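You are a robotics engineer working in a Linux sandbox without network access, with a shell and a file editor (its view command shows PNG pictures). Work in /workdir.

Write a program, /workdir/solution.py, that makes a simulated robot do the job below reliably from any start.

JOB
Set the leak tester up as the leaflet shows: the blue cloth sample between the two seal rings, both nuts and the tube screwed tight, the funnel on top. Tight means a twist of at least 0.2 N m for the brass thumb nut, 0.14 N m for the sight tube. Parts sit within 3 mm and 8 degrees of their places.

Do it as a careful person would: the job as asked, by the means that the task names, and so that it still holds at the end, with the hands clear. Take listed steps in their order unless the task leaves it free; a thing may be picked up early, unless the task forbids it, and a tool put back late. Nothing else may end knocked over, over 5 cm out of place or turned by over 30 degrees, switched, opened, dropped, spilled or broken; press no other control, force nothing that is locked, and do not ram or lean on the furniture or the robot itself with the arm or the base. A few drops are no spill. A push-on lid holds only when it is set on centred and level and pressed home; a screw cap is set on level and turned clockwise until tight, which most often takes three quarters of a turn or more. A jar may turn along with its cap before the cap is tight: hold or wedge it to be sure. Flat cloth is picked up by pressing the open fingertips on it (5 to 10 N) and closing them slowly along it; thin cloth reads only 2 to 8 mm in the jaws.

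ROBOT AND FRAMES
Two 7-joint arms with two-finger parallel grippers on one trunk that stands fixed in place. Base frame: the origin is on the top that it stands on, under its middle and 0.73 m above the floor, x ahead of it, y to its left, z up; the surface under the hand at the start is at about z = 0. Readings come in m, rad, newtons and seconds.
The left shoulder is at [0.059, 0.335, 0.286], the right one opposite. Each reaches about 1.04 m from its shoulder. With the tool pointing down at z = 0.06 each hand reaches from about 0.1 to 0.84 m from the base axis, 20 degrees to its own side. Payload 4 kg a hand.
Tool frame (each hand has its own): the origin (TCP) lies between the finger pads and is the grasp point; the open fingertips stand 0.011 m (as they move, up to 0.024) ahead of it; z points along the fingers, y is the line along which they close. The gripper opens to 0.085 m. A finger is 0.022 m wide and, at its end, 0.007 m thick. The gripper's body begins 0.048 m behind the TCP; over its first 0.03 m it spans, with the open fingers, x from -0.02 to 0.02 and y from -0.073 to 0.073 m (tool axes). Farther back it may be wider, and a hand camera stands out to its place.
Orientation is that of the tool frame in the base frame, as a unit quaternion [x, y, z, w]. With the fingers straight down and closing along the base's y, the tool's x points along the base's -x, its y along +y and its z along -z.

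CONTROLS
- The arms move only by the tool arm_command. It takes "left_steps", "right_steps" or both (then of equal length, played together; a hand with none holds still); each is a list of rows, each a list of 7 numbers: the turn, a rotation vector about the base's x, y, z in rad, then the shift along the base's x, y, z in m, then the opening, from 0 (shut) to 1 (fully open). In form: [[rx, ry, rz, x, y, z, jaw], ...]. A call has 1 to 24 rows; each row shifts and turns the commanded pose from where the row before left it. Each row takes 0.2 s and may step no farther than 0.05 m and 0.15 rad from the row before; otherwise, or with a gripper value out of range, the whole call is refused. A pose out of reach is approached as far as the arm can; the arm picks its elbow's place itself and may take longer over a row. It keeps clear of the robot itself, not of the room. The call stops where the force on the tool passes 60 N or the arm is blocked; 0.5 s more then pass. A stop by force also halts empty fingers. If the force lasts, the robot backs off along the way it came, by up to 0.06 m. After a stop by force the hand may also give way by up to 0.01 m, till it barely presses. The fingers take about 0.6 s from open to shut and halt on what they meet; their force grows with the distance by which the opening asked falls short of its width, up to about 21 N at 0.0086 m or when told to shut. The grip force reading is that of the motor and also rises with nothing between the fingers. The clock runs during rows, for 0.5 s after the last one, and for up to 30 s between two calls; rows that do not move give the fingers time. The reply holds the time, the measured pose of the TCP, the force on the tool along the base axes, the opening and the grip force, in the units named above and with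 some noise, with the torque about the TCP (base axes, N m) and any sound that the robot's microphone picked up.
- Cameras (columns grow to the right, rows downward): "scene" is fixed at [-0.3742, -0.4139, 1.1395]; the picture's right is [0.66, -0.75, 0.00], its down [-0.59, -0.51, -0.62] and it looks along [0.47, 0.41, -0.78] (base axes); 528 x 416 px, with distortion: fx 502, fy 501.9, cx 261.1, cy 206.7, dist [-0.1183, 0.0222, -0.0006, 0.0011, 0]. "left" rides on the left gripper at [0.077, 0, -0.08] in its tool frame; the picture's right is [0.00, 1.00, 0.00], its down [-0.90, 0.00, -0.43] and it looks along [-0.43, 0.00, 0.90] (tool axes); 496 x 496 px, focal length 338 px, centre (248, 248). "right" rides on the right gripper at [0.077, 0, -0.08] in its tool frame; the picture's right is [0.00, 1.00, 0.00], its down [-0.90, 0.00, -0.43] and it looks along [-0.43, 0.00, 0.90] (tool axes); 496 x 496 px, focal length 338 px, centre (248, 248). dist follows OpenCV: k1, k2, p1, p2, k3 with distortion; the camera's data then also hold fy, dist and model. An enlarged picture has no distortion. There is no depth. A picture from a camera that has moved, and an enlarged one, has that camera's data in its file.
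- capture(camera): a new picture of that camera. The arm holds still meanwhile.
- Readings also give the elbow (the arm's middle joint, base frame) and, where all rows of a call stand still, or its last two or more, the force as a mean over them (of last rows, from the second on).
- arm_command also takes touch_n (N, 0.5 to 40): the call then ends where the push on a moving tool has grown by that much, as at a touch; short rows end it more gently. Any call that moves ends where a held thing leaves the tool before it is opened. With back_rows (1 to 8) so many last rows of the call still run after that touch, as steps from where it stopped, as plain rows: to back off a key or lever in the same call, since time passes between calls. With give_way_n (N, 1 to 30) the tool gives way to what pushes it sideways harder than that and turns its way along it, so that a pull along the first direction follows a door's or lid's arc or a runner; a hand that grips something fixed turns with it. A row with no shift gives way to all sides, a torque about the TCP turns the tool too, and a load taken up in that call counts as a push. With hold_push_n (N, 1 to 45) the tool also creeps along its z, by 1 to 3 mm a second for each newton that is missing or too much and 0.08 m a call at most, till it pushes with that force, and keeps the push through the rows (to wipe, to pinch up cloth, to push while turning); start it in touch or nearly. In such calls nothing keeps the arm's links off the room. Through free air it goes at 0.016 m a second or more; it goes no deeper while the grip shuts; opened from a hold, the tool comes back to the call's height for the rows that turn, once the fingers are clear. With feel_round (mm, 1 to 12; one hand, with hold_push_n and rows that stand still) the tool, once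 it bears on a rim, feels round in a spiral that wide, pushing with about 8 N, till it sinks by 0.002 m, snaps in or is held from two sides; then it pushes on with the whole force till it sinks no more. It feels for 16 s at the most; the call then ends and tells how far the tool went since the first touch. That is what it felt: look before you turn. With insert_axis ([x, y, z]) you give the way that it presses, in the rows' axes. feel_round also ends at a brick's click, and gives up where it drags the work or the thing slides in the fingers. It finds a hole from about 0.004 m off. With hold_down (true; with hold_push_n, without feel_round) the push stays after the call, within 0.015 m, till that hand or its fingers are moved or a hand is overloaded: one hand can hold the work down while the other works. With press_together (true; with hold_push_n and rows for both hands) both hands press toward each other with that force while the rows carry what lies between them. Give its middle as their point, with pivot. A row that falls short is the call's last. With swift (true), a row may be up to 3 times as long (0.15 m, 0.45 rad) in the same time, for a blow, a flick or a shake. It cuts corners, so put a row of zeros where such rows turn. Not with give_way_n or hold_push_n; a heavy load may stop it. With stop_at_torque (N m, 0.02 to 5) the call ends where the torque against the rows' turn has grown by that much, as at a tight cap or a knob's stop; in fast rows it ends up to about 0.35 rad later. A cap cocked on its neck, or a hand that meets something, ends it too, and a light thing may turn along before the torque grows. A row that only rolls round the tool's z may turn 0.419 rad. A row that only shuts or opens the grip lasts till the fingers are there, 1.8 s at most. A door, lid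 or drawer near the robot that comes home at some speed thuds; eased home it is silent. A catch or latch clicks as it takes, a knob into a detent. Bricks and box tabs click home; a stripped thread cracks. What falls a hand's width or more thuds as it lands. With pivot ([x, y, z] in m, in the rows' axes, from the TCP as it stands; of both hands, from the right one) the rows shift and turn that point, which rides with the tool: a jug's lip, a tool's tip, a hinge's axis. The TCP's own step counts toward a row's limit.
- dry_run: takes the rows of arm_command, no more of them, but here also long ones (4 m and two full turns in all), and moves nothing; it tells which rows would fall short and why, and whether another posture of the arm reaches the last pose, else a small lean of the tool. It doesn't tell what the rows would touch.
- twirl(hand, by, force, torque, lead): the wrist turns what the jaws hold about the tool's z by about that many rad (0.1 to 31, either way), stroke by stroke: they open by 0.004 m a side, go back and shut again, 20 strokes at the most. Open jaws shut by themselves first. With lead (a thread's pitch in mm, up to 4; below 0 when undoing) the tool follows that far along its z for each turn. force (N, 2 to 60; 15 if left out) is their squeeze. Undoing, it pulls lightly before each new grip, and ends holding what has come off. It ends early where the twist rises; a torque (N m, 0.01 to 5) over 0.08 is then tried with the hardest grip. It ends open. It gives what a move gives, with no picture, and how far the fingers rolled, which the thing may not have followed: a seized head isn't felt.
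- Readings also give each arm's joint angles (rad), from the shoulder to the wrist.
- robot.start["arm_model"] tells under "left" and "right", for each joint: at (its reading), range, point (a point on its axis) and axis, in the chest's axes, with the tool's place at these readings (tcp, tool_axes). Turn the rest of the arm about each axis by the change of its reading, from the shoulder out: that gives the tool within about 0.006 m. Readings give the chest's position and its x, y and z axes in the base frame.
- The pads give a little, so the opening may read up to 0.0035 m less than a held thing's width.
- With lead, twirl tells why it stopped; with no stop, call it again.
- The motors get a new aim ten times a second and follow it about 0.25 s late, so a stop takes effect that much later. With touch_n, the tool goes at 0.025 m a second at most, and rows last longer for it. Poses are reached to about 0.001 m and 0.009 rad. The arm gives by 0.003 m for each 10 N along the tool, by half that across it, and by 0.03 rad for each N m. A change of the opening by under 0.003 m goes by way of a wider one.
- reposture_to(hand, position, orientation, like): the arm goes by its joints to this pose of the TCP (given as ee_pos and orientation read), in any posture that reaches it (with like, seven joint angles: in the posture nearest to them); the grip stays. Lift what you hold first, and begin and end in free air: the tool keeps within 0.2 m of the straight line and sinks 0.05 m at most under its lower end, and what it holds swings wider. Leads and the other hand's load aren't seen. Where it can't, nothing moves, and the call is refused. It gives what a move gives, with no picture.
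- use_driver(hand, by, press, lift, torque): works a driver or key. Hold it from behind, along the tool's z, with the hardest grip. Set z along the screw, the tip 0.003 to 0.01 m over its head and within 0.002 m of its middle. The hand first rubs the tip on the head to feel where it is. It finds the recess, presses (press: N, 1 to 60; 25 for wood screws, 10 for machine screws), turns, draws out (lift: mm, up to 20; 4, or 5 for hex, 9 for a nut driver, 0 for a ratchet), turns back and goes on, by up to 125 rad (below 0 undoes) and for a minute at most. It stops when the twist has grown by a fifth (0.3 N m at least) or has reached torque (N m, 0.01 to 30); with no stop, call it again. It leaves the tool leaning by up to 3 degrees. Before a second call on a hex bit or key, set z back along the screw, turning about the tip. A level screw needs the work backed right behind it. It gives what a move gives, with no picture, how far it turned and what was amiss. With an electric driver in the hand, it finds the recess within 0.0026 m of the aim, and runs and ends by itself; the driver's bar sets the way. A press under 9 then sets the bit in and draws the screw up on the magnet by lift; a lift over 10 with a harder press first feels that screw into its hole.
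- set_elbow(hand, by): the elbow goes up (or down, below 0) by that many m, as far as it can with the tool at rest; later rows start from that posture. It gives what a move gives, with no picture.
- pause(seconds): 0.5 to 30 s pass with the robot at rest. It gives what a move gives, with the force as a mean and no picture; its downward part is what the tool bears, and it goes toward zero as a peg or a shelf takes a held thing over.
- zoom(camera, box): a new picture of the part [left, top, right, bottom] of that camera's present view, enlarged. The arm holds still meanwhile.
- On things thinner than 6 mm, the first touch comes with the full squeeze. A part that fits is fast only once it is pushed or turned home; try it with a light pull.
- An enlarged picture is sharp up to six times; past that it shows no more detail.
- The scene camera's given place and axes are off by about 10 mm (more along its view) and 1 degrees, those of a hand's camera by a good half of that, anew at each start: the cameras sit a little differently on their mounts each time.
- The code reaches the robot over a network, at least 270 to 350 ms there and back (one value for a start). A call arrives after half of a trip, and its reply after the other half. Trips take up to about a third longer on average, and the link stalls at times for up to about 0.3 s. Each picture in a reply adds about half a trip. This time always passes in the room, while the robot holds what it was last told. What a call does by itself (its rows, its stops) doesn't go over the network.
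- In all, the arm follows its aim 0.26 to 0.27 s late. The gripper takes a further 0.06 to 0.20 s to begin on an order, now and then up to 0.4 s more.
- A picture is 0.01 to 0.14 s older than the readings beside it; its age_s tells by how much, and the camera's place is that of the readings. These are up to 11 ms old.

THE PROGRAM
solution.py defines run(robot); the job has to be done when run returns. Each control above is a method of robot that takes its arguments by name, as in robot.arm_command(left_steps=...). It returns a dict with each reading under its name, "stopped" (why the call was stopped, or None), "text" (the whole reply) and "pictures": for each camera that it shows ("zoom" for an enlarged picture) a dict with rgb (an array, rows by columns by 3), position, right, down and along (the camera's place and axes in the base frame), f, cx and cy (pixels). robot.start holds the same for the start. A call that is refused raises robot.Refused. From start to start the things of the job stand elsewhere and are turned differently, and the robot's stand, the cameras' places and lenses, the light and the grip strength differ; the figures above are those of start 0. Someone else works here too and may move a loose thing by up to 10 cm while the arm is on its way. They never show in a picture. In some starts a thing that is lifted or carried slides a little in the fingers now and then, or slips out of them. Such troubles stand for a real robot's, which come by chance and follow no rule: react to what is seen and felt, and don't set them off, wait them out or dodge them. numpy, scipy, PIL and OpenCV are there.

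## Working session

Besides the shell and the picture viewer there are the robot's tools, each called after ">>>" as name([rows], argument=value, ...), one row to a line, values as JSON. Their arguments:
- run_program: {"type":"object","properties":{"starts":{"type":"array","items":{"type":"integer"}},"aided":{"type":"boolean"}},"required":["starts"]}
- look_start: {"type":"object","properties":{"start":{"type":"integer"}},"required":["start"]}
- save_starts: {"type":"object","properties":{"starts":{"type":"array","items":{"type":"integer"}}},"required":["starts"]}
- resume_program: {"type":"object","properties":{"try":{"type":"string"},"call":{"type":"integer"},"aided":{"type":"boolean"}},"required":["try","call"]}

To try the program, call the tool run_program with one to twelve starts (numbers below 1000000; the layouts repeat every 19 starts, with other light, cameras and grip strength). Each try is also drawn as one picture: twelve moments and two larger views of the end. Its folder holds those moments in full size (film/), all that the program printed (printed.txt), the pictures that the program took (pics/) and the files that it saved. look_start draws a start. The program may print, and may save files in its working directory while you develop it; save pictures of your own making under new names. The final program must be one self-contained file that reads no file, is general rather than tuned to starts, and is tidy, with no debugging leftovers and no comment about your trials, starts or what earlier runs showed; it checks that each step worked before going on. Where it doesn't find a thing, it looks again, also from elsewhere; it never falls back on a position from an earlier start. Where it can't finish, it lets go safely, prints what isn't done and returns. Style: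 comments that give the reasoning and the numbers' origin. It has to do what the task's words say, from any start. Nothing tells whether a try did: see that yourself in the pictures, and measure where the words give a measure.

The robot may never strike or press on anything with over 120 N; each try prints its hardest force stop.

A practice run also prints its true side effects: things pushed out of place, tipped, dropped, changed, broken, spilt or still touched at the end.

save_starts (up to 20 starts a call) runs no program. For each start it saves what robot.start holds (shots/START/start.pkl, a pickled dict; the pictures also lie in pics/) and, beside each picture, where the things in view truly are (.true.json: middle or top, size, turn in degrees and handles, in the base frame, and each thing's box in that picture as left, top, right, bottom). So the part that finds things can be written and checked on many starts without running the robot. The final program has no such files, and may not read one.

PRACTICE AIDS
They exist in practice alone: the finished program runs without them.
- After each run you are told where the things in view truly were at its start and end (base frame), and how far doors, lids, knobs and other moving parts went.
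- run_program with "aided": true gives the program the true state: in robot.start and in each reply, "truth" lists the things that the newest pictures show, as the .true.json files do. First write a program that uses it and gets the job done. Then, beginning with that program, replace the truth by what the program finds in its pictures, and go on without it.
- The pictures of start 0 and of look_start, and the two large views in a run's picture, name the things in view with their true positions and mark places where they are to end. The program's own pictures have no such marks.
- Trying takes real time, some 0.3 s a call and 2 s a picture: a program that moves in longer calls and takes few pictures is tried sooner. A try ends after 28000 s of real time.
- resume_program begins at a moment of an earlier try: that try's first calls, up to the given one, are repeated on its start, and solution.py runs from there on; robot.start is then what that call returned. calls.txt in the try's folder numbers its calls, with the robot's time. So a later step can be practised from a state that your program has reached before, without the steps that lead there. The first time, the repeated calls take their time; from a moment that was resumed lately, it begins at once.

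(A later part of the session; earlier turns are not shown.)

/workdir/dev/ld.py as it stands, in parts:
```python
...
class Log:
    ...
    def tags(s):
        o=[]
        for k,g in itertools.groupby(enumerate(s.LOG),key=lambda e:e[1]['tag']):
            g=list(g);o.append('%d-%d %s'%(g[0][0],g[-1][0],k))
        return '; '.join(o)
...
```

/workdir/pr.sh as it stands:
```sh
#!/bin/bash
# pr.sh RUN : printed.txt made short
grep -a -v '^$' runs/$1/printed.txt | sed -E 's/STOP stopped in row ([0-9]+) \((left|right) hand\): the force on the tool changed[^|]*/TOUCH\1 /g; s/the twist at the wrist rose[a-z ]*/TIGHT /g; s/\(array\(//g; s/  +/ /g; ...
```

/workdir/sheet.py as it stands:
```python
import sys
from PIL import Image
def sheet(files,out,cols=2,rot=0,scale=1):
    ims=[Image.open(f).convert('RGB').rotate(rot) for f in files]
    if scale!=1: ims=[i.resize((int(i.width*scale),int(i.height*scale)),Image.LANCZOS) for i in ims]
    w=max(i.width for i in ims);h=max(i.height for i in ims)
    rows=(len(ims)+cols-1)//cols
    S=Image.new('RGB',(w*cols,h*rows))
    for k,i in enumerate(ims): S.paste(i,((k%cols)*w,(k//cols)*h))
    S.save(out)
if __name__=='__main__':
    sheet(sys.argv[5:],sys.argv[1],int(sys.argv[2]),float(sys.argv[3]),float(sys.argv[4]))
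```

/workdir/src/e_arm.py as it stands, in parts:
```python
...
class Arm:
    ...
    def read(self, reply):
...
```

```bash
cd /workdir && ./pr.sh 025_start12 | grep -a -A24 "SLIP seal" | head -40 | cut -c1-700
```

```text
SLIP seal ring d 22 [0. -0. 119.] | seal ring: SLIP
examined [0.253 0.195 0.067] [0.253 0.195 0.067] [-0. 0. 1.] 0.81 | examined [0.234 0.247 0.003] [0.234 0.247 0.003] [-0. 0. 1.] 0.0 | TRUE seal ring@([6, -16, 67], 0) | 
588 seal ring right cost 1.0 lean 0.0 | found [-0.1 0.5 0.] z 64.0 [-0. -0. 1.] 0.72 | gap 43.2 [0.1 0.1 0.2] [2.2 -1.4 1.5] | 
SLIP seal ring d 19 [5. -14. 119.] | seal ring: SLIP
examined [0.251 0.197 0.067] [0.251 0.196 0.067] [0. 0. 1.] 0.83 | examined [0.182 0.188 0.018] [0.182 0.188 0.018] [0. -0. 1.] 0.0 | TRUE seal ring@([4, -14, 67], 0) | 
679 seal ring right cost 0.9 lean 0.0 | found [-0.1 0.1 0.] z 64.0 [0. -0. 1.] 0.76 | gap 45.3 [0.8 -0.2 0.8] [-0.7 2.5 0.5] | hold [-0.9 -0.4 -0.3] 0.55 | tester [-0.2 0.8] -0.002 0.34 | tester [-0. 0.1] 0.003 0.3 | press 51.8 [0.5 -0.4 -0.3] | seal ring: the seal ring stops -12 mm above its place
hold [-1. 0.6 0.] 0.73 | tester [-0.5 0.4] -0.001 0.4 | tester [-0.4 -0.] -0.001 0.41 | press 65.5 [-1.4 -1.5 4.] | seated [-0.6 1.] 0.28 | seal ring: the seal ring does not sit as it should
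examined [0.241 0.221 0.067] [0.241 0.221 0.067] [0. -0. 1.] 0.0 | examined [0.297 -0.139 0.056] [0.297 -0.139 0.056] [-0.05 0.05 1.] 0.0 | unwind [0.1 -0.1 -1. 1.9 -0.1 1.3 0.2] [0.9 -0.1 -0.3 1.9 -0. 1.3 0.] | WARY 9 | examined [0.24 -0.183 0.019] [0.24 -0.183 0.019] [0.01 0.03 1.] 0.0 | examined [0.501 0.468 0.012] [0.501 0.468 0.012] [-0. 0. 1.] 0.0 | examined [0.224 -0.134 0.111] [0.224 -0.134 0.111] [-0.72 0.08 0.69] 0.0 | tester [-0.4 0.2] 0.002 0.42 | STRANDED 0.21 [100., -18., 36.]), array([0.96, 0.26, 0.04])) | examined [0.664 0.122 0.074] [0.664 0.122 0.074] [0.01 -0.81 0.58] 0.0 | TRUE seal ring@([0, 10, 58], 26) | 
1200 seal ring left relay cost 2.9 lean 0.0 | found [0. -0.3 0.] z 16.0 [0. -0. 1.] 0.79 | gap 43.7 [-0.4 0. -0.1] [-0.5 0.1 -0.7] | hold [-0.7 -0. 0.3] 0.71 | press 0.0 [0.5 -0.5 4.] | 
1247 seal ring right cost 0.7 lean 0.0 | unwind [0.2 -0.1 1.1 1.9 0.1 1.3 0.9] [-1.2 -0. -0.2 1.9 -0. 1.3 1.] | found [0.2 -0.3 0.] z 0.0 [0. -0. 1.] 0.84 | gap 43.0 [0.1 0.1 -0.4] [0. -0.5 -0.7] | hold [-0.2 0.2 0.1] 0.69 | tester [-0.5 0.2] 0.001 0.36 | tester [-0.2 -0.2] 0.001 0.44 | press 64.5 [-0.6 -0.9 2.4] | seated [-0.1 1.6] 0.16 | seal ring: the seal ring does not sit as it should
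examined [0.226 0.262 0.046] [0.229 0.252 0.053] [0.11 -0.1 0.99] 0.64 | examined [0.244 0.212 0.06] [0.244 0.212 0.06] [0.07 0.16 0.99] 0.0 | WARY 9 | examined [0.498 0.469 0.012] [0.498 0.469 0.012] [-0. 0. 1.] 0.0 | tester [-0.1 0.2] 0.000 0.38 | STRANDED 0.29 [-5., 57., 32.]), array([0.61, -0.3 , 0.73])) | unwind [-0. -0.2 -0.9 2. -0.2 1. 0.3] [1. -0.1 -0.1 2. -0. 1. 0.] | unwind [0.1 -0.1 1. 1.9 0.1 1.3 0.9] [-1.3 -0. -0.3 1.9 -0. 1.3 1.] | unwind [-0.5 -0.3 -1.1 2. -0.4 1.1 0.5] [0.7 -0.1 -0.3 2. -0. 1. 0.1] | unwind [0.2 -0.2 1.1 1.9 0.2 1.3 0.8] [-1.2 -0. -0.2 1.9 -0. 1.3 1.] | examined [0.226 0.262 0.045] [0.229 0.253 0.054] [0.12 -0.08 0.99] 0.63 | examined [0.658 0.152 0.118] [0.6
1758 seal ring right cost 2.3 lean 0.0 | found [-0.1 0.3 -0.5] z 50.3 [0.1 -0.06 0.99] 0.57 | gap 43.9 [-0.1 0.8 -0.4] [0.3 -0.1 0.3] | hold [-0.3 0.2 0.2] 0.62 | tester [2.1 5.3] 0.001 0.29 | tester [-0.1 -0.4] 0.001 0.44 | press 57.3 [-0.3 0.1 -0.1] | seal ring: the seal ring stops -7 mm above its place
hold [1. -0. 0.1] 0.74 | press 0.5 [0. -0.9 2.] | 
1857 seal ring right cost 1.0 lean 0.0 | found [0.2 0.1 0.] z 0.0 [0. -0. 1.] 0.87 | gap 43.5 [-0. -0.1 -0.4] [0.5 1. 0.5] | hold [-0. 0.2 -0.1] 0.67 | tester [-0.8 0.2] 0.001 0.35 | tester [-0.3 -0.1] 0.000 0.45 | STOP stopped in row 23 (right hand): the held thing left the tool; the commanded pose is now the measured | seal ring: the fingers are empty
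examined [0.225 0.261 0.042] [0.225 0.261 0.042] [-0.05 0.26 0.96] 0.79 | examined [0.249 0.212 0.067] [0.249 0.212 0.067] [0. -0. 1.] 0.0 | TRUE seal ring@([-2, 56, 42], 17) | 
1959 seal ring right cost 1.4 lean 0.0 | found [-0.3 -0.3 -0.8] z 38.9 [-0.06 0.29 0.95] 0.61 | gap 44.1 [0.1 -0.5 -0.7] [0.7 0. 0.9] | hold [0.4 0.2 -0.3] 0.61 | tester [-0.7 0.3] 0.004 0.35 | tester [-0. 0.1] 0.001 0.46 | press 58.7 [0.1 -0.1 0.1] | seal ring: the seal ring stops -5 mm above its place
hold [-0.1 0. -0.1] 0.69 | press 0.3 [-0.5 -2. 4.4] | 
2050 seal ring right cost 1.2 lean 0.0 | found [-0.3 -0.2 0.] z 0.0 [-0. -0. 1.] 0.88 | gap 44.0 [-0.2 -0.5 -0.1] [-0.6 -0.3 0.6] | hold [-0.2 0.1 -0.2] 0.65 | tester [-2. -0.] 0.002 0.35 | tester [-0. 0.3] 0.001 0.43 | press 57.7 [-0.5 0.6 0.7] | seal ring: the seal ring stops -6 mm above its place
hold [-0.1 0. -0.1] 0.68 | tester [2.3 5.1] -0.002 0.27 | tester [-0.2 0.2] 0.001 0.46 | press 57.5 [0.1 0.5 0.9] | seal ring: the seal ring stops -7 mm above its place
hold [-0.1 0. -0.1] 0.7 | press 0.0 [0.2 -0.8 3.2] | 
2164 seal ring right cost 1.6 lean 0.0 | found [-0.1 0.1 0.] z 0.0 [0. -0. 1.] 0.87 | gap 43.5 [0.1 -0.2 0.1] [0.3 0.1 -0.2] | hold [-0.8 0.1 0.2] 0.69 | tester [-0.3 -0.1] 0.000 0.4 | tester [-0.2 -0.1] 0.004 0.44 | press 56.2 [0.5 0.3 0.7] | seal ring: the seal ring stops -8 mm above its place
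hold [0.1 0.1 0.2] 0.62 | tester [-0. 0.3] 0.003 0.36 | tester [0.3 0.] 0.001 0.47 | press 57.9 [-0.5 -0.1 -0.3] | seal ring: the seal ring stops -6 mm above its place
hold [-0. -0. 0.1] 0.69 | press 0.3 [1.3 -2.5 4.3] | 
2302 seal ring right cost 2.4 lean 0.0 | found [0.5 0.3 0.] z 0.0 [0. -0. 1.] 0.87 | gap 43.5 [-0.2 0.3 -0.1] [0.5 -0.1 0.3] | hold [0.1 0.1 -0.1] 0.69 | tester [-0.1 0.] 0.000 0.4 | tester [-0. 0.] 0.001 0.45 | press 58.2 [-0.1 0.1 -0.3] | seal ring: the seal ring stops -6 mm above its place
hold [-0.1 0. -0.1] 0.66 | tester [0.1 0.5] 0.003 0.38 | STOP stopped in row 17 (right hand): the held thing left the tool; the commanded pose is now the measured | seal ring: the fingers are empty
unwind [0.7 0.8 -1. 1.1 0.5 1.3 0.6] [1.2 0.6 0. 1.2 -0.2 1.3 1.1] | examined [0.166 0.22 0.018] [0.165 0.219 0.018] [0. -0. 1.] 0.82 | examined [0.245 0.215 0.067] [0.245 0.215 0.067] [0. -0. 1.] 0.0 | TRUE seal ring@([-71, 33, 18], 180) | 
2442 seal ring right cost 7.8 lean 0.0 | found [0.3 0.5 0.] z 15.0 [0. -0. 1.] 0.66 | gap 43.9 [0.1 0.4 -0.3] [-0.6 -0.7 0.6] | DRY (row 1: the arm would meet the other arm; short by 0.008 m and 0.122 rad| DRY (row 1: the arm would meet the other arm; short by 0.03 m and 0.0 rad; another po | DRY (row 1: the arm would meet the other arm; short by 0.03 m and 0.0 rad| DRY (row 1: the arm would meet the other arm; short by 0.03 m and 0.0 rad; another po | DRY (row 1: the arm would meet the other arm; short by 0.03 m and 0.0 rad; another po | DRY (row 1: the arm would meet the other arm; short by 0.03 m and 0.0 rad| seal ring: the right hand finds no way to [0.24 0.21 0.14]
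DRY (row 1: the arm would meet the other arm; short by 0.019 m and 0.087 rad| DRY (row 1: the arm would meet the other arm; short by 0.03 m and 0.0 rad| DRY (row 1: the arm would meet the other arm; short by 0.03 m and 0.0 rad| DRY (row 1: the arm would meet the other arm; short by 0.03 m and 0.0 rad| DRY (row 1: the arm would meet the other arm; short by 0.03 m and 0.0 rad| DRY (row 1: the arm would meet the other arm; short by 0.03 m and 0.0 rad| seal ring: the right hand finds no way to [0.24 0.21 0.14]
```

```bash
cd /workdir && sed -n 1,352p src/d_find.py
```

```text
# ---------------------------------------------------------------- finding things

MAY_OVERLAP = 0.12      # the share by which things that touch seem to overlap when measured 1 or 2 mm off


class Thing:
    def __init__(self, name, pose):
        self.name, self.shape, self.pose = name, SHAPES[name], pose
        self.fitted = False     # whether it is on the tester by now

    @property
    def middle(self):
        return self.pose(self.shape.middle)

    def overlap(self, others):
        """The largest share by which it and one of the others fill the same space."""
        return max(a.shape.holds(a.pose.local(b.pose(b.shape.filling))).mean()
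                   for other in others for a, b in ((self, other), (other, self)))


class Bench:
    """What is known to stand on the table."""

    def __init__(self, columns):
        self.things = [Thing('column', level(*p[:2])) for p in columns]
        self.ground = None
        self.felt = []      # the walls that a hand has touched

    def all(self, name):
        return [t for t in self.things if t.name == name]

    def one(self, name):
        return next(iter(self.all(name)), None)

    def others(self, *without):
        return [t for t in self.things if t not in without]

    def bodies(self, *without):
        return [(t.shape, t.pose) for t in self.others(*without)]

    def tester(self):
        return [t for t in self.things if t.fitted or t.name == 'base']

    def on_tester(self, thing):
        base = self.one('base')
        return (abs(base.pose.local(thing.middle)[:2]) < base.shape.high[:2]).all()

    def walls(self):
        """Each as a point and the direction into it. One stands behind the leaflet."""
        fronts = [Pose(leaflet.pose.p, leaflet.pose.R @ SHEET.T) for leaflet in self.all('leaflet')]
        return [(front(Y * (LEAFLET_DEPTH - 0.01)), front.R[:, 1]) for front in fronts] + self.felt

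    def stake_out(self):
        """Where the things stand at first, and between them, there is surely table and no wall."""
        points = np.vstack([pose(shape.skin) for shape, pose in self.bodies()])
        self.ground = cv2.convexHull(points[:, :2].astype(np.float32))

    def inside(self, point):
        """How far the point lies within that ground; below 0 outside. Before there is one, the leaflet's
        wall is all there is to go by."""
        if self.ground is None:
            return 0.0 if self.one('leaflet') else -math.inf
        return cv2.pointPolygonTest(self.ground, point[:2], True)

    def floors(self, thing, anywhere=False):
        """The heights at which a thing can rest where it is, or anywhere."""
        if thing.fitted:
            return [thing.pose.p[2]]
        heights = {0.0}
        for other in self.things if thing.name in GRIPS else ():
            beyond = abs(other.pose.local(thing.middle)[:2]) - other.shape.high[:2]
            if other is not thing and (anywhere or beyond.max() < 0.01):
                heights |= {round(other.pose.p[2] + z * MM, 3) for z in TOPS.get(other.name, ())}
        return sorted(heights)


class Chart:
    """The edges in some pictures, laid on level planes and averaged: on each plane only what lies at its
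    height coincides. What the bodies hide is left out."""
    CELL = 3 * MM
    CORNER = np.array([-0.12, -0.6, 0.0])
    CELLS = 320, 480    # along x and y: all that the hands can reach
    BORDER = 80         # cells; more than half the largest thing

    def __init__(self, views, bodies):
        self.views, self.masks = views, [view.uncovered(bodies) for view in views]
        self.layers = {}

    def layer(self, index):
        """How well each cell at that height matches an edge (percent), for eight directions of the edge."""
        fine = self.CELL / 2
        total = np.zeros((2 * self.CELLS[1], 2 * self.CELLS[0], 3), np.float32)
        for view, mask in zip(self.views, self.masks):
            corners = view.ground(view.size * np.array([(0, 0), (0, 1), (1, 0), (1, 1)]), index * self.CELL)
            corners = np.clip((corners - self.CORNER)[:, :2] / fine, 0, total.shape[1::-1]).astype(int)
            (i, j), (w, h) = corners.min(0), np.ptp(corners, axis=0)
            if min(w, h) < 2:
                continue
            camera, (cx, cy) = view.camera(), view.centre
            plane = np.c_[X * fine, Y * fine, self.CORNER + np.array([i - 0.5, j - 0.5, 2 * index]) * fine - camera.p]
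            warp = np.array([[view.f, 0, cx], [0, view.f, cy], [0, 0, 1]]) @ camera.R.T @ plane
            image, seen = (cv2.warpPerspective(source, warp, (w, h), flags=cv2.INTER_LINEAR | cv2.WARP_INVERSE_MAP,
                                               borderMode=cv2.BORDER_REPLICATE) for source in (view.image, mask))
            a, b = cv2.split(edge_field(image, view.grain))
            total[j:j + h, i:i + w] += cv2.merge([a * seen, b * seen, seen])
        a, b, count = cv2.split(total)
        a, b = (100 * part / (count + 0.3) for part in (a, b))
        matches = (-a * math.cos(k * math.pi / 4) - b * math.sin(k * math.pi / 4) for k in range(8))
        cells = (cv2.dilate(match, np.ones((2, 2)))[1::2, 1::2] for match in matches)   # each takes the best of four
        return [np.pad(match.astype(np.int16), self.BORDER) for match in cells]

    def peaks(self, name, rest, count):
        """The likeliest poses of a thing that rests so, each with its match."""
        shape, (w, h) = SHAPES[name], self.CELLS
        P, T = shape.edges(rest.local(Z * 0.4), max(min(shape.size / 20, 8 * MM), 2.5 * MM))
        P, T = rest(P), T @ rest.R.T
        P, T = (a[(abs(T[:, 2]) < 0.9) & (P[:, 2] < (0.08 if name == 'leaflet' else 0.16))] for a in (P, T))
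        yaws = np.arange(0, 2 * math.pi, 0.014 / min(shape.size, 0.35))
        if abs(rest.axis[2]) > 0.99:
            yaws = yaws[yaws < math.pi * (1 if name in SAME_BOTH_WAYS else 2)] if len(shape.boxes) else [0.0]
        best, best_yaw = np.zeros((2, h, w), np.int16)
        for n, yaw in enumerate(yaws):
            score = np.zeros_like(best)
            cells = np.round(P @ turn(Z * yaw).T / self.CELL + (self.BORDER, self.BORDER, 0)).astype(int)
            directions = np.round((np.arctan2(T[:, 1], T[:, 0]) + yaw) * 8 / math.pi).astype(int) % 8
            for (i, j, k), direction in zip(cells.tolist(), directions.tolist()):
                if k not in self.layers:
                    self.layers[k] = self.layer(k)
                score += self.layers[k][direction][j:j + h, i:i + w]
            best_yaw[score > best] = n
            best = np.maximum(best, score)
        found = []
        for _ in range(count):
            _, score, _, (i, j) = cv2.minMaxLoc(best)
            place = level(*self.CORNER + np.array([i, j, 0]) * self.CELL, yaws[best_yaw[j, i]])
            found.append((score / max(len(P), 20) / 100, Thing(name, place * rest)))
            cv2.circle(best, (i, j), int(min(shape.size / 3, 0.05) / self.CELL), 0, -1)
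        return found


def resting(name, tilt, floor=0.0):
    """The thing tipped by that angle, with its middle over the origin and its lowest point on the floor."""
    if name == 'leaflet':
        return Pose(R=SHEET)
    shape, R = SHAPES[name], turn(Y * tilt)
    sunk = (shape.skin @ R[2]).min() if tilt else 0.0
    return Pose(Z * (floor - sunk) - R @ shape.middle * (1, 1, 0), R)


def standing(pose, z):
    """The same pose, set upright at that height."""
    return Pose((*pose.p[:2], z), swing(pose.axis, Z) @ pose.R)


def is_round(thing):
    """Whether it looks the same when turned on the table."""
    return not len(thing.shape.boxes) and abs(thing.pose.axis[2]) > 0.9


def at_rest(bench, thing, pose):
    """The nearest pose in which the thing rests on something level."""
    tilt = min(np.radians(LOOKS[thing.name].tilts), key=lambda tilt: abs(math.cos(tilt) - pose.axis[2]))
    R = swing(pose.axis, heading(bearing(pose.axis)) * math.sin(tilt) + Z * math.cos(tilt)) @ pose.R
    x, y, _ = pose(thing.shape.middle) - R @ thing.shape.middle
    poses = [Pose((x, y, resting(thing.name, tilt, floor).p[2]), R) for floor in bench.floors(thing)]
    return min(poses, key=lambda p: abs(p.p[2] - pose.p[2]) + 0.4 * Thing(thing.name, p).overlap(bench.others(thing)))


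def locate(bench, thing, views, span):
    """Measures a thing that is within span of its known pose. Returns the pose and how well it matches."""
    body, others = [(thing.shape, Pose())], bench.bodies(thing)

    def fitted(start, free, *rounds):
        for reaches in rounds:
            start, _ = refine(views, body, start, free, others, reaches)
        if not len(thing.shape.boxes):      # nothing shows how a round thing is spun
            start = Pose(start.p, swing(thing.pose.axis, start.axis) @ thing.pose.R)
        return start, search(views, body, [start], 0, 1, others)[0]

    turns = [0.0] if is_round(thing) else np.arange(-3, 4) * span / 3 / thing.shape.size
    about = Pose(thing.middle)
    guesses = [about * level(0, 0, 0, a) * about.inverse() * thing.pose for a in turns]
    _, pose = search(views, body, guesses, span, span / 12, others)
    if thing.name not in GRIPS:
        return fitted(pose, SLIDE_AND_TURN, (5, 3, 2, 1.5))
    free = fitted(pose, freedoms([X * 0.01, Y * 0.01, Z * 0.004], [X * 0.1, Y * 0.1, Z * 0.1]), COARSE, FINE)
    flat = fitted(at_rest(bench, thing, free[0]), SLIDE_AND_TURN, COARSE, FINE)
    # It may lean on something, but must show that clearly.
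    return max(flat, (free[0], free[1] - 0.05), key=lambda way: way[1])


def showing(bench, thing, views):
    """The four pictures that show most of a thing, each with the points of it that it shows."""
    P, others = thing.pose(thing.shape.filling), bench.bodies(thing)
    shown = [(view, P[view.shows(P, others)]) for view in views]
    return sorted(((view, Q) for view, Q in shown if len(Q) > len(P) / 2),
                  key=lambda entry: entry[0].pixel(thing.middle) / len(entry[1]))[:4]


def coloured(thing, shown, shade=0.0):
    """Whether the pictures that show the thing have its colour there, or one that is darker by up to shade."""
    tints = [np.median(sample(view.tints, view.project(P)[None])[0], 0) for view, P in shown]
    usual, leeway = LOOKS[thing.name].tint - X * shade / 2, TINT_RANGE + X * shade / 2
    return sum((abs(tint - usual) < leeway).all() for tint in tints) >= max(len(shown) / 2, 1)


def likeness(bench, thing, views):
    """How well the pictures bear out a thing near its pose (1: as usual). Sets the pose to the one measured."""
    shown, match = showing(bench, thing, views), 0.0
    if thing.name not in GRIPS:     # large things are plain in one picture, and are sought before the cameras agree
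        fits = [(*locate(bench, thing, [view], 0.02), view, thing.pose.local(P)) for view, P in shown]
        for pose, score, view, P in fits:
            if score > match and coloured(thing, [(view, pose(P))]):
                thing.pose, match = pose, score
    elif coloured(thing, shown):
        thing.pose, match = locate(bench, thing, [view for view, _ in shown], 6 * MM)
        match *= 1 if len(shown) > 1 else 0.85
    return match / LOOKS[thing.name].match


def ranked(found):
    return sorted(found, key=lambda entry: -entry[0])


def choose(bench, found, least, count):
    """The best of the (match, thing) that are in the way neither of each other nor of what is known."""
    chosen = []
    for match, thing in ranked(found):
        if len(chosen) < count and match > least and thing.overlap(bench.things + chosen) < MAY_OVERLAP:
            chosen.append(thing)
    return chosen


def find(bench, chart, name, count):
    """Adds to the bench up to so many more things of that name, as far as the chart's pictures show them."""
    found, floors = [], bench.floors(Thing(name, Pose()), anywhere=True)
    for tilt, floor in itertools.product(np.radians(LOOKS[name].tilts[:2]), floors):
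        for match, thing in chart.peaks(name, resting(name, tilt, floor), 5):
            if match > 0.35 and floor in bench.floors(thing) and thing.overlap(bench.things) < MAY_OVERLAP:
                found.append((likeness(bench, thing, chart.views) * (0.9 if tilt else 1), thing))
                thing.dev = found[-1][0], match  # DEV
        if len(choose(bench, found, 0.9, count)) == count:      # beyond doubt: the rarer ways to rest needn't be tried
            break
    bench.dev = found  # DEV
    bench.things += choose(bench, found, 0.73, count)       # a look-alike shares only a part of the outline


def suspects(bench, chart, name, seat):
    """Where a part that has fallen may be: on its seat, on top of others or leaning on them. The likeliest first."""
    seated = Thing(name, seat)
    found = [(likeness(bench, seated, chart.views), seated)]
    for tilt in (0.0, LOOKS[name].halfway):
        rests = [resting(name, tilt, floor) for floor in np.arange(0, 0.1, 0.011)]      # up to the tester's top
        peaks = [peak for rest in rests for peak in chart.peaks(name, rest, 5)]
        fitting = (thing for match, thing in ranked(peaks) if match > 0.3 and thing.overlap(bench.things) < 0.3
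                   and coloured(thing, showing(bench, thing, chart.views)))
        found += [(likeness(bench, thing, chart.views), thing) for thing in apart(fitting, 6)]
    return apart((thing for match, thing in ranked(found) if match > 0.25), 5)


def apart(things, count):
    """The first few of them that are in different places."""
    chosen = []
    for thing in things:
        if all(length((thing.middle - other.middle)[:2]) > 0.015 for other in chosen):
            chosen.append(thing)
        if len(chosen) == count:
            break
    return chosen


def attitudes(thing):
    """Orientations so close together that a fit can begin at the nearest: for a plate those near its present one."""
    if 'plate' in thing.name:
        return [thing.pose.R @ turn((roll * 0.25, pitch * 0.15, 0)) for roll in range(-2, 3) for pitch in range(-2, 3)]
    step = min(0.35, 0.03 / thing.shape.size)
    return [turn(Z * yaw) @ turn(Y * tilt) for tilt in np.linspace(0, math.pi, 1 + round(math.pi / step))
            for yaw in np.arange(0, 2 * math.pi, step / max(math.sin(tilt), 0.01))]


def identify(bench, suspect, views, enlarged):
    """Tries every way in which a thing may lie near a suspect's place; returns (likeness, thing)."""
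    name, shape, middle = suspect.name, suspect.shape, suspect.middle
    body = [(shape, Pose())]
    others = [(s, pose) for s, pose in bench.bodies() if length(pose(s.middle) - middle) < s.size / 2 + 0.15]
    guesses = [Pose(middle + Z * rise - R @ shape.middle, R) for R in attitudes(suspect) for rise in (-0.008, 0, 0.008)]
    poses = [pose for _, pose in ranked(search(views, body, [guess], 0.012, 1.5 * MM, others) for guess in guesses)[:6]]
    over = Pose(Z * sum(GRIPS[name][1:3]) * MM, turn(X * math.pi))
    poses += [pose * over for pose in poses]
    # In falling it may have knocked a thin part aside, and be in that one's place now.
    firm = [t for t in bench.things if t.name == name or t.shape.high[2] > 5 * MM]
    found = []
    for pose in poses:
        thing = Thing(name, pose)
        if name not in EITHER_SIDE_UP or pose.axis[2] >= 0:
            thing.pose, match = locate(bench, thing, enlarged, 4 * MM)
            # Upside down a plate shows the same edges less some: what counts is how many are explained.
            edges = sum(len(outline(view, body, thing.pose, others)[0]) for view in enlarged)
            shade = 0.5 * length(thing.pose.axis[:2])       # the light comes from above
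            if thing.overlap(firm) < 0.2 and coloured(thing, showing(bench, thing, views), shade):
                found.append(((match - 0.2) * edges, match / LOOKS[name].match, thing))
    bench.dev = ranked(found)  # DEV
    return ranked(found)[0][1:] if found else (0.0, suspect)


def stranded(bench, name, views):
    """Seeks a part that lies, leans or stands on the base's margin; returns (likeness, thing).

    There the plates shade it and their edges outdo its own, so the tester is blanked out of the pictures.
    """
    base, body, tester = bench.one('base').pose, [(SHAPES[name], Pose())], [(t.shape, t.pose) for t in bench.tester()]
    views = [view.unexplained(tester, [(s, pose) for s, pose in tester if pose.p[2] > 0.05]) for view in views]
    rests = [level(0, 0, 0, yaw) * resting(name, tilt, TOPS['base'][0] * MM) for tilt in np.radians((0, 45, 60, 75, 90))
             for yaw in np.arange(0, 2 * math.pi, 0.2 / max(math.sin(tilt), 0.01))]
    squares = [*itertools.product((-75, -25, 25, 75), (-42, 42)), (-85, 0), (85, 0)]    # each 50 mm wide
    tried = ranked(search(views, body, [base * level(x * MM, y * MM) * rest], 0.025, 1.5 * MM)
                   for x, y in squares for rest in rests)
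    free = (thing for _, pose in tried if (thing := Thing(name, pose)).overlap(bench.things) < MAY_OVERLAP)
    found = [(0.0, None)]
    for thing in itertools.islice(free, 12):
        thing.pose, match = locate(bench, thing, views, 3 * MM)
        if thing.overlap(bench.things) < MAY_OVERLAP:
            found.append((match / LOOKS[name].match, thing))
    bench.dev = ranked(found)  # DEV
    return ranked(found)[0]


def calibrate(bench, views):
    """Finds how one hand's camera sits on its mount from its pictures of the base; returns how well they fit.

    First the base is sought in each picture alone, since the errors are larger than its edges are apart.
    """
    base = bench.one('base')
    body, others, centre = [(base.shape, Pose())], bench.bodies(base), base.pose(Z * 0.015)
    guesses = [base.pose * level(0, 0, 0, a) for a in (-0.03, 0, 0.03)]
    slopes, errors = [np.eye(8)], [np.zeros(8)]
    for view in views:
        match, seen = search([view], body, guesses, 0.02, 1.5 * MM, others)
        if match > 0.3:     # unknown: the base's x and y, and the mount; each picture tells to about 2 mm
            pixels = np.array([view.project(centre + x[:2] @ SLIDE[:, :3], view.camera(x[2:] * MOUNT_ERROR))
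                               for x in np.eye(9, 8)]) * view.pixel(centre) / (2 * MM)
            slopes.append((pixels[:8] - pixels[8]).T)
            errors.append(view.project(seen(Z * 0.015)) * view.pixel(centre) / (2 * MM) - pixels[8])
    x = np.linalg.lstsq(np.vstack(slopes), np.concatenate(errors), rcond=None)[0]
    views[0].mount += x[2:] * MOUNT_ERROR
    pose = base.pose.moved(x[:2] @ SLIDE[:, :3])
    for reaches in ((5, 3.5, 2.5, 2), FINE, FINE[1:]):
        pose, fit = refine(views, body, pose, SLIDE_AND_TURN, others, reaches, calibrate=True)
    base.pose = pose
    return fit
```

```bash
cd /workdir && cat dev/ld.py dev/q12.py; ls runs/025_start3 runs/025_start2; ls runs/025_start3/pics | tail -60 | tr '\n' ' '
```

```text
exec(open('/workdir/dev/off.py').read())
for f in('e_arm','f_plan','g_job'): exec(compile(open(f'/workdir/src/{f}.py').read(),f,'exec'))
def dev(*a):pass
class Log:
    def __init__(s,run):
        s.LOG,s.TR,*s.B=pickle.load(open(f'/workdir/runs/{run}/log.pkl','rb'));s.B=s.B[0] if s.B else []
    def __getitem__(s,i):
        i%=len(s.LOG);l=s.LOG[i];p=dict(l['picture']);p['rgb']=cv2.imdecode(p['rgb'],1)
        v=View(p,Pose(*l['pose']),l['gap'],l['mount'].copy());v.tag=l['tag'];v.side=l['side'];v.i=i;v.tool=Pose(*l['pose']);return v
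    def tags(s):
        o=[]
        for k,g in itertools.groupby(enumerate(s.LOG),key=lambda e:e[1]['tag']):
            g=list(g);o.append('%d-%d %s'%(g[0][0],g[-1][0],k))
        return '; '.join(o)
    def truth(s,i,j): return [t for k,ts in s.TR if i<=k<=j for t in ts]
def bench_of(known):
    b=Bench([])
    for n,p,R,f in known:
        t=Thing(n,Pose(p,R));t.fitted=f;b.things.append(t)
    return b
def true_tester(L,i,j,n):
    t=[t for t in L.truth(i,j) if t['name']=='tester base'][-1];base=tpose('base',t);b=Bench([]);b.things.append(Thing('base',base))
    for s in STEPS[:n]:
        th=Thing(s.name,base*level(s.x*MM,0,s.seat*MM));th.fitted=True;b.things.append(th)
    return b
def tl(th): return round(np.degrees(np.arccos(np.clip(th.pose.axis[2],-1,1))))
exec(open('/workdir/dev/ld.py').read())
def tints(th,shown): return [np.median(sample(v.tints,v.project(P)[None])[0],0).round(2).tolist() for v,P in shown]
col=coloured
for r,i,n,name,mid,ax in(('024_start18',158,3,'pinned plate',(.242,.13,.045),Z),('024_start2',239,6,'seal ring',(.26,.15,.077),Z)):
    L=Log(r);b=true_tester(L,i-2,i+6,n);W=[L[i+k] for k in(0,2,4)];E=[L[i+k] for k in(1,3,5)]
    R=b.one('base').pose.R;t=Thing(name,Pose(np.array(mid)-R@SHAPES[name].middle,R))

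    m,t=identify(b,t,W,E);print(r,m,t.middle*1e3,tl(t),t.overlap(b.things),np.round(tints(t,showing(b,t,W)),2),LOOKS[name].tint)
runs/025_start2:
calls.txt
film
film.png
log.pkl
pics
printed.txt
solution.py

runs/025_start3:
calls.txt
film
film.png
log.pkl
pics
printed.txt
solution.py
610_zoom.json 610_zoom.png 613_left.json 613_left.png 614_zoom.json 614_zoom.png 617_left.json 617_left.png 618_zoom.json 618_zoom.png 621_left.json 621_left.png 622_zoom.json 622_zoom.png 625_left.json 625_left.png 626_zoom.json 626_zoom.png 629_left.json 629_left.png 630_zoom.json 630_zoom.png 636_right.json 636_right.png 640_right.json 640_right.png 646_left.json 646_left.png 649_left.json 649_left.png 653_left.json 653_left.png 656_left.json 656_left.png 660_left.json 660_left.png 667_right.json 667_right.png 670_right.json 670_right.png 675_right.json 675_right.png 678_right.json 678_right.png 681_right.json 681_right.png 687_left.json 687_left.png 690_left.json 690_left.png 693_left.json 693_left.png 696_left.json 696_left.png 700_left.json 700_left.png 708_right.json 708_right.png 712_right.json 712_right.png 
```

```bash
cd /workdir && cat src/b_parts.py && cat dev/off.py && python3 sheet.py v/f3.png 4 0 0.8 runs/025_start3/pics/{613_left,614_zoom,617_left,618_zoom,610_zoom,622_zoom,626_zoom,630_zoom}.png; OMP_NUM_THREADS=1 python3 -c "
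exec(open('dev/ld.py').read())
L=Log('025_start3');print(L.tags()[-400:])"
```

```text
# ---------------------------------------------------------------- the things

# All sizes (mm) are measured in enlarged pictures. A part's origin is the middle of its underside.
STUD = 60   # from the base's middle to each stud
HOLES = [(s * STUD, 0, 0, 9, 3.85, 3.85) for s in (-1, 1)]
SHAPES = {
    'base': Shape(boxes=[(-95, 95, -55, 55, 4.8, 14.4)],
                  rounds=[(0, 0, 15, 20.4, 24.9, 24.9)]
                  + [(s * STUD, 0, *r) for s in (-1, 1) for r in ((15, 96, 3, 3), (96, 98, 3, 1.9))],
                  bores=[(0, 0, 15, 20.4, 21.9, 21.9)]),
    'drip cup': Shape(rounds=[(0, 0, 0, 26, 19.9, 20.5)], bores=[(0, 0, 3, 26, 17, 17.5)]),
    'spacer post': Shape(rounds=[(0, 0, 0, 39.8, 8.95, 8.95)], bores=[(0, 0, 0, 39.8, 3.85, 3.85)]),
    'pinned plate': Shape(boxes=[(-75, 75, -28, 28, 0, 8.8)], bores=HOLES + [(0, 0, 0, 9, 16.1, 16.1)],
                          rounds=[(a * 17.7, b * 17.7, 9, 21, 2, 2) for a in (-1, 1) for b in (-1, 1)]),
    'seal ring': Shape(rounds=[(0, 0, 0.6, 4.5, 22, 22)], bores=[(0, 0, 0.6, 4.5, 15, 15)]),
    'sample hoop': Shape(rounds=[(0, 0, 0.6, 4.6, 22, 22)], bores=[(0, 0, 4.6 - 0.01, 4.6, 19.15, 19.15)]),
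    'socket plate': Shape(boxes=[(-75, 75, -28, 28, 0.3, 8.7)], rounds=[(0, 0, 9, 20.5, 19.9, 19.9)],
                          bores=HOLES + [(0, 0, 9, 20.5, 15.6, 15.6), (0, 0, 0, 9, 12.4, 12.4)]),
    'thumb nut': Shape(rounds=[(0, 0, 4.2, 13.9, 13.3, 13.3), (0, 0, 0, 4.2, 8, 8)], bores=[(0, 0, 0, 14, 3.4, 3.4)]),
    'sight tube': Shape(rounds=[(0, 0, 0, 20, 15, 15), (0, 0, 20, 140, 15, 15)], clear_from=20,
                        bores=[(0, 0, 0, 20, 12, 12), (0, 0, 20, 140, 12, 12)]),
    'funnel': Shape(rounds=[(0, 0, 0.3, 16, 10.8, 10.8), (0, 0, 16, 34.5, 16.6, 28), (0, 0, 34.5, 44, 28, 28)],
                    bores=[(0, 0, 34.5, 44, 25.5, 25.5), (0, 0, 18.5, 34.5, 7.8, 25.5)]),
    # With the tube's peg, the funnel's holder and three pedestals.
    'parts board': Shape(boxes=[(-105, 105, -72.4, 72.4, 0, 8)], bores=[(45, 37.5, 12, 28, 12, 12)],
                         rounds=[(-45, 37.5, 8, 22.5, 10.6, 10.6), (45, 37.5, 8, 28, 15.7, 15.7)]
                         + [(x, -36.5, 8, 16, 19, 19) for x in (-70, 0, 70)]),
    # In the plane of the sheet: the card, and the printed panel "from above" with funnel and nuts.
    'leaflet': Shape(boxes=[(-210, 210, 6, 307, -2, 0), (61, 179, 17.5, 86, 0, 0)], patch=(108, 132, 39, 63, -2, 0),
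                     rounds=[(x, 51, 0, 0.01, r, r) for x, r in ((82.5, 8.5), (120, 17.5), (157.5, 8.5))]),
    # The robot's own fixed parts, taken generously.
    'column': Shape(rounds=[(0, 0, 0, 360, 50, 50)]),
}


class Look(typing.NamedTuple):
    tint: tuple         # see View.tints
    match: float        # how well its outline matches a picture of it as a rule; less for steel and glass
    tilts: tuple = (0,)     # in degrees: the ways in which it can rest

    @property
    def halfway(self):
        """The tilt between upright and upside down: on its side or end, or for a ring leaning."""
        return math.radians(self.tilts[1] if self.tilts[1:] else 50)


LOOKS = {
    'leaflet': Look((-0.8, 0.67, -0.6), 0.75),
    'base': Look((-0.7, 0, 0), 0.75),
    'parts board': Look((-0.5, 0.25, -0.3), 0.65),
    'pinned plate': Look((0.3, 0.03, -0.08), 0.72, (0, 90, 180)),
    'socket plate': Look((-0.4, 0, 0), 0.72, (0, 90, 180)),
    'funnel': Look((-0.75, 0.7, -0.9), 0.65, (0, 63, 180)),
    'sample hoop': Look((-0.7, -0.1, 0.7), 0.8),
    'seal ring': Look((-1.15, 0.07, -0.07), 0.86),
    'thumb nut': Look((-0.3, 0.23, -0.9), 0.7, (0, 90, 180)),
    'sight tube': Look((-0.3, -0.08, 0), 0.6, (0, 90)),
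    'drip cup': Look((-0.1, 0, -0.05), 0.78, (0, 90, 180)),
    'spacer post': Look((0, -0.07, 0), 0.6, (0, 90)),
}
SAME_BOTH_WAYS = 'base', 'pinned plate', 'socket plate'
EITHER_SIDE_UP = 'seal ring', 'sample hoop', 'spacer post'
TINT_RANGE = 0.5, 0.25, 0.4     # what light and camera can change
# The heights of the level tops on which another thing can lie.
TOPS = {'parts board': (8, 12, 16), 'base': (15,), 'pinned plate': (9,), 'socket plate': (9,)}
# Per part (mm): its width between the pads, the heights between which it is that wide, and the height of the
# fingertips. They stay above its underside, so that the part and not the fingers meets its seat.
GRIPS = {
    'drip cup': (40.8, 0, 26, 12), 'spacer post': (18, 0, 40, 22), 'pinned plate': (56, 0, 9, 1.5),
    'socket plate': (56, 0, 9, 1.5), 'seal ring': (44, 0, 5, 0.5), 'sample hoop': (44, 0, 5, 0.5),
    'thumb nut': (26.6, 4, 14, 4.5), 'sight tube': (30, 0, 140, 105), 'funnel': (56, 34, 44, 33),
}
SHEET = turn(X * math.radians(60))      # the leaflet leans back by 30 degrees
LEAFLET_DEPTH = 0.195                   # from its front edge to its prop's foot; the wall is behind that


def fingertip(gap):
    """How far the fingertips stand ahead of the TCP at an opening (felt on the table)."""
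    return float(np.interp(gap, (0, 0.025, 0.0424, 0.059, 0.072, 0.0853), (24, 23.8, 22.3, 19.1, 15.7, 11))) * MM


FINGER_BOXES = 6


@functools.lru_cache(maxsize=None)
def hand_shape(gap_mm):
    """The hand in its tool frame, as one hand's camera shows the other."""
    w, tip = gap_mm / 2, fingertip(gap_mm * MM) / MM
    fingers = [(-half, half, *sorted((s * w, s * (w + thick))), tip - top, tip - end) for s in (-1, 1)
               for half, thick, top, end in ((11, 7.5, 10, 0), (11, 14, 40, 10), (18, 34, 72, 40))]
    return Shape(boxes=[
        *fingers,
        (-20, 20, -73, 73, -102, -48),      # knuckles
        *((-x, x, -y, y, -340, -100) for x, y in ((38, 20), (31, 31), (20, 38))),     # the round wrist
        (38, 96, -15, 15, -126, -82),       # camera on its stalk
        (-58, -26, -18, 18, -120, -84),     # the block opposite
        (28, 74, -50, 50, -166, -138)])     # the wrist's sensor bar


HAND_BODY = Shape(boxes=hand_shape(0).boxes[FINGER_BOXES:] / MM)


@functools.lru_cache(maxsize=None)
def fingers_shape(gap_mm):
    """What of the hand its own camera sees, 1 mm larger all round."""
    return Shape(boxes=hand_shape(gap_mm).boxes[:FINGER_BOXES + 1] / MM + np.tile((-1, 1), 3))
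# offline helpers: exec the src modules, load logs
import pickle,glob,sys,os,time,json
for f in ['a_geom','b_parts','c_vision','d_find']:
    if os.path.exists(f'/workdir/src/{f}.py'): exec(compile(open(f'/workdir/src/{f}.py').read(),f'src/{f}.py','exec'))
NAMES={'tester base':'base','brass thumb nut':'thumb nut','tester leaflet':'leaflet'}
np.set_printoptions(precision=2,suppress=True,linewidth=170)
def load(run,own_mount=False):
    LOG,TR=pickle.load(open(f'{run}/log.pkl','rb'))[:2]
    mounts={'left':np.zeros(6),'right':np.zeros(6)};out=[]
    for i,l in enumerate(LOG):
        p=dict(l['picture']);p['rgb']=cv2.imdecode(p['rgb'],1)
        v=View(p,Pose(*l['pose']),l['gap'],l['mount'].copy() if own_mount else mounts[l['side']])
        v.tag=l['tag'];v.side=l['side'];v.i=i;v.tool=Pose(*l['pose']);v.gap=l['gap'];v.logged=l['mount']
        v.truth=[t for k,ts in TR if k==i for t in ts]
        out.append(v)
    things={}
    for k,ts in TR:
        for t in ts: things.setdefault((NAMES.get(t['name'],t['name']),tuple(np.round(t['centre'],2))),t)
    return out,[(k[0],t) for k,t in things.items()]
def tpose(name,t):
    return level(*t['centre'][:2],t['foot_top_z'][0],np.radians(t['yaw']))
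def draw(view,bodies,pose,scale=2,img=None,col=(255,0,0),others=(),spacing=5):
    if img is None: img=cv2.resize(view.rgb,None,fx=scale,fy=scale,interpolation=cv2.INTER_CUBIC)
    P,px,n=outline(view,bodies,pose,others,spacing)
    for p in px: cv2.circle(img,tuple(int(round(c)) for c in (p+.5)*scale-.5),1 if scale>1 else 0,col,-1)
    return img
def save(imgs,name,cols=2):
    h=max(i.shape[0] for i in imgs);w=max(i.shape[1] for i in imgs);rows=(len(imgs)+cols-1)//cols
    S=np.zeros((rows*h,cols*w,3),np.uint8)
    for k,i in enumerate(imgs): S[k//cols*h:k//cols*h+i.shape[0],k%cols*w:k%cols*w+i.shape[1]]=i
    cv2.imwrite(f'/workdir/v/{name}.png',S[...,::-1])

def load_pics(run):
    """views from a try's pics folder; the side of a zoom is that of the nearest shoulder-consistent guess"""
    out=[];mounts={'left':np.zeros(6),'right':np.zeros(6)}
    for f in sorted(glob.glob(f'{run}/pics/*.json')):
        if 'scene' in f: continue
        j=json.load(open(f));j['rgb']=cv2.imread(f[:-4]+'png')[...,::-1].copy()
        cam=Pose(j['position'],Rotation.from_matrix(np.transpose([j['right'],j['down'],j['along']])).as_matrix())
        tool=cam*CAMERA.inverse();v=View(j,tool,.01,np.zeros(6));v.tool=tool;v.name=os.path.basename(f)[:-5];out.append(v)
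    return out
pick sample hoop; 46-47 place sample hoop; 48-49 pick seal ring; 50-51 place seal ring; 52-53 pick socket plate; 54-56 place socket plate; 57-58 pick sight tube; 59-66 seek; 67-68 pick sight tube; 69-69 place sight tube; 70-71 pick sight tube; 72-79 seek; 80-81 pick sight tube; 82-82 place sight tube; 83-84 pick sight tube; 85-86 place sight tube; 87-88 pick funnel; 89-89 place funnel; 90-122 seek
```

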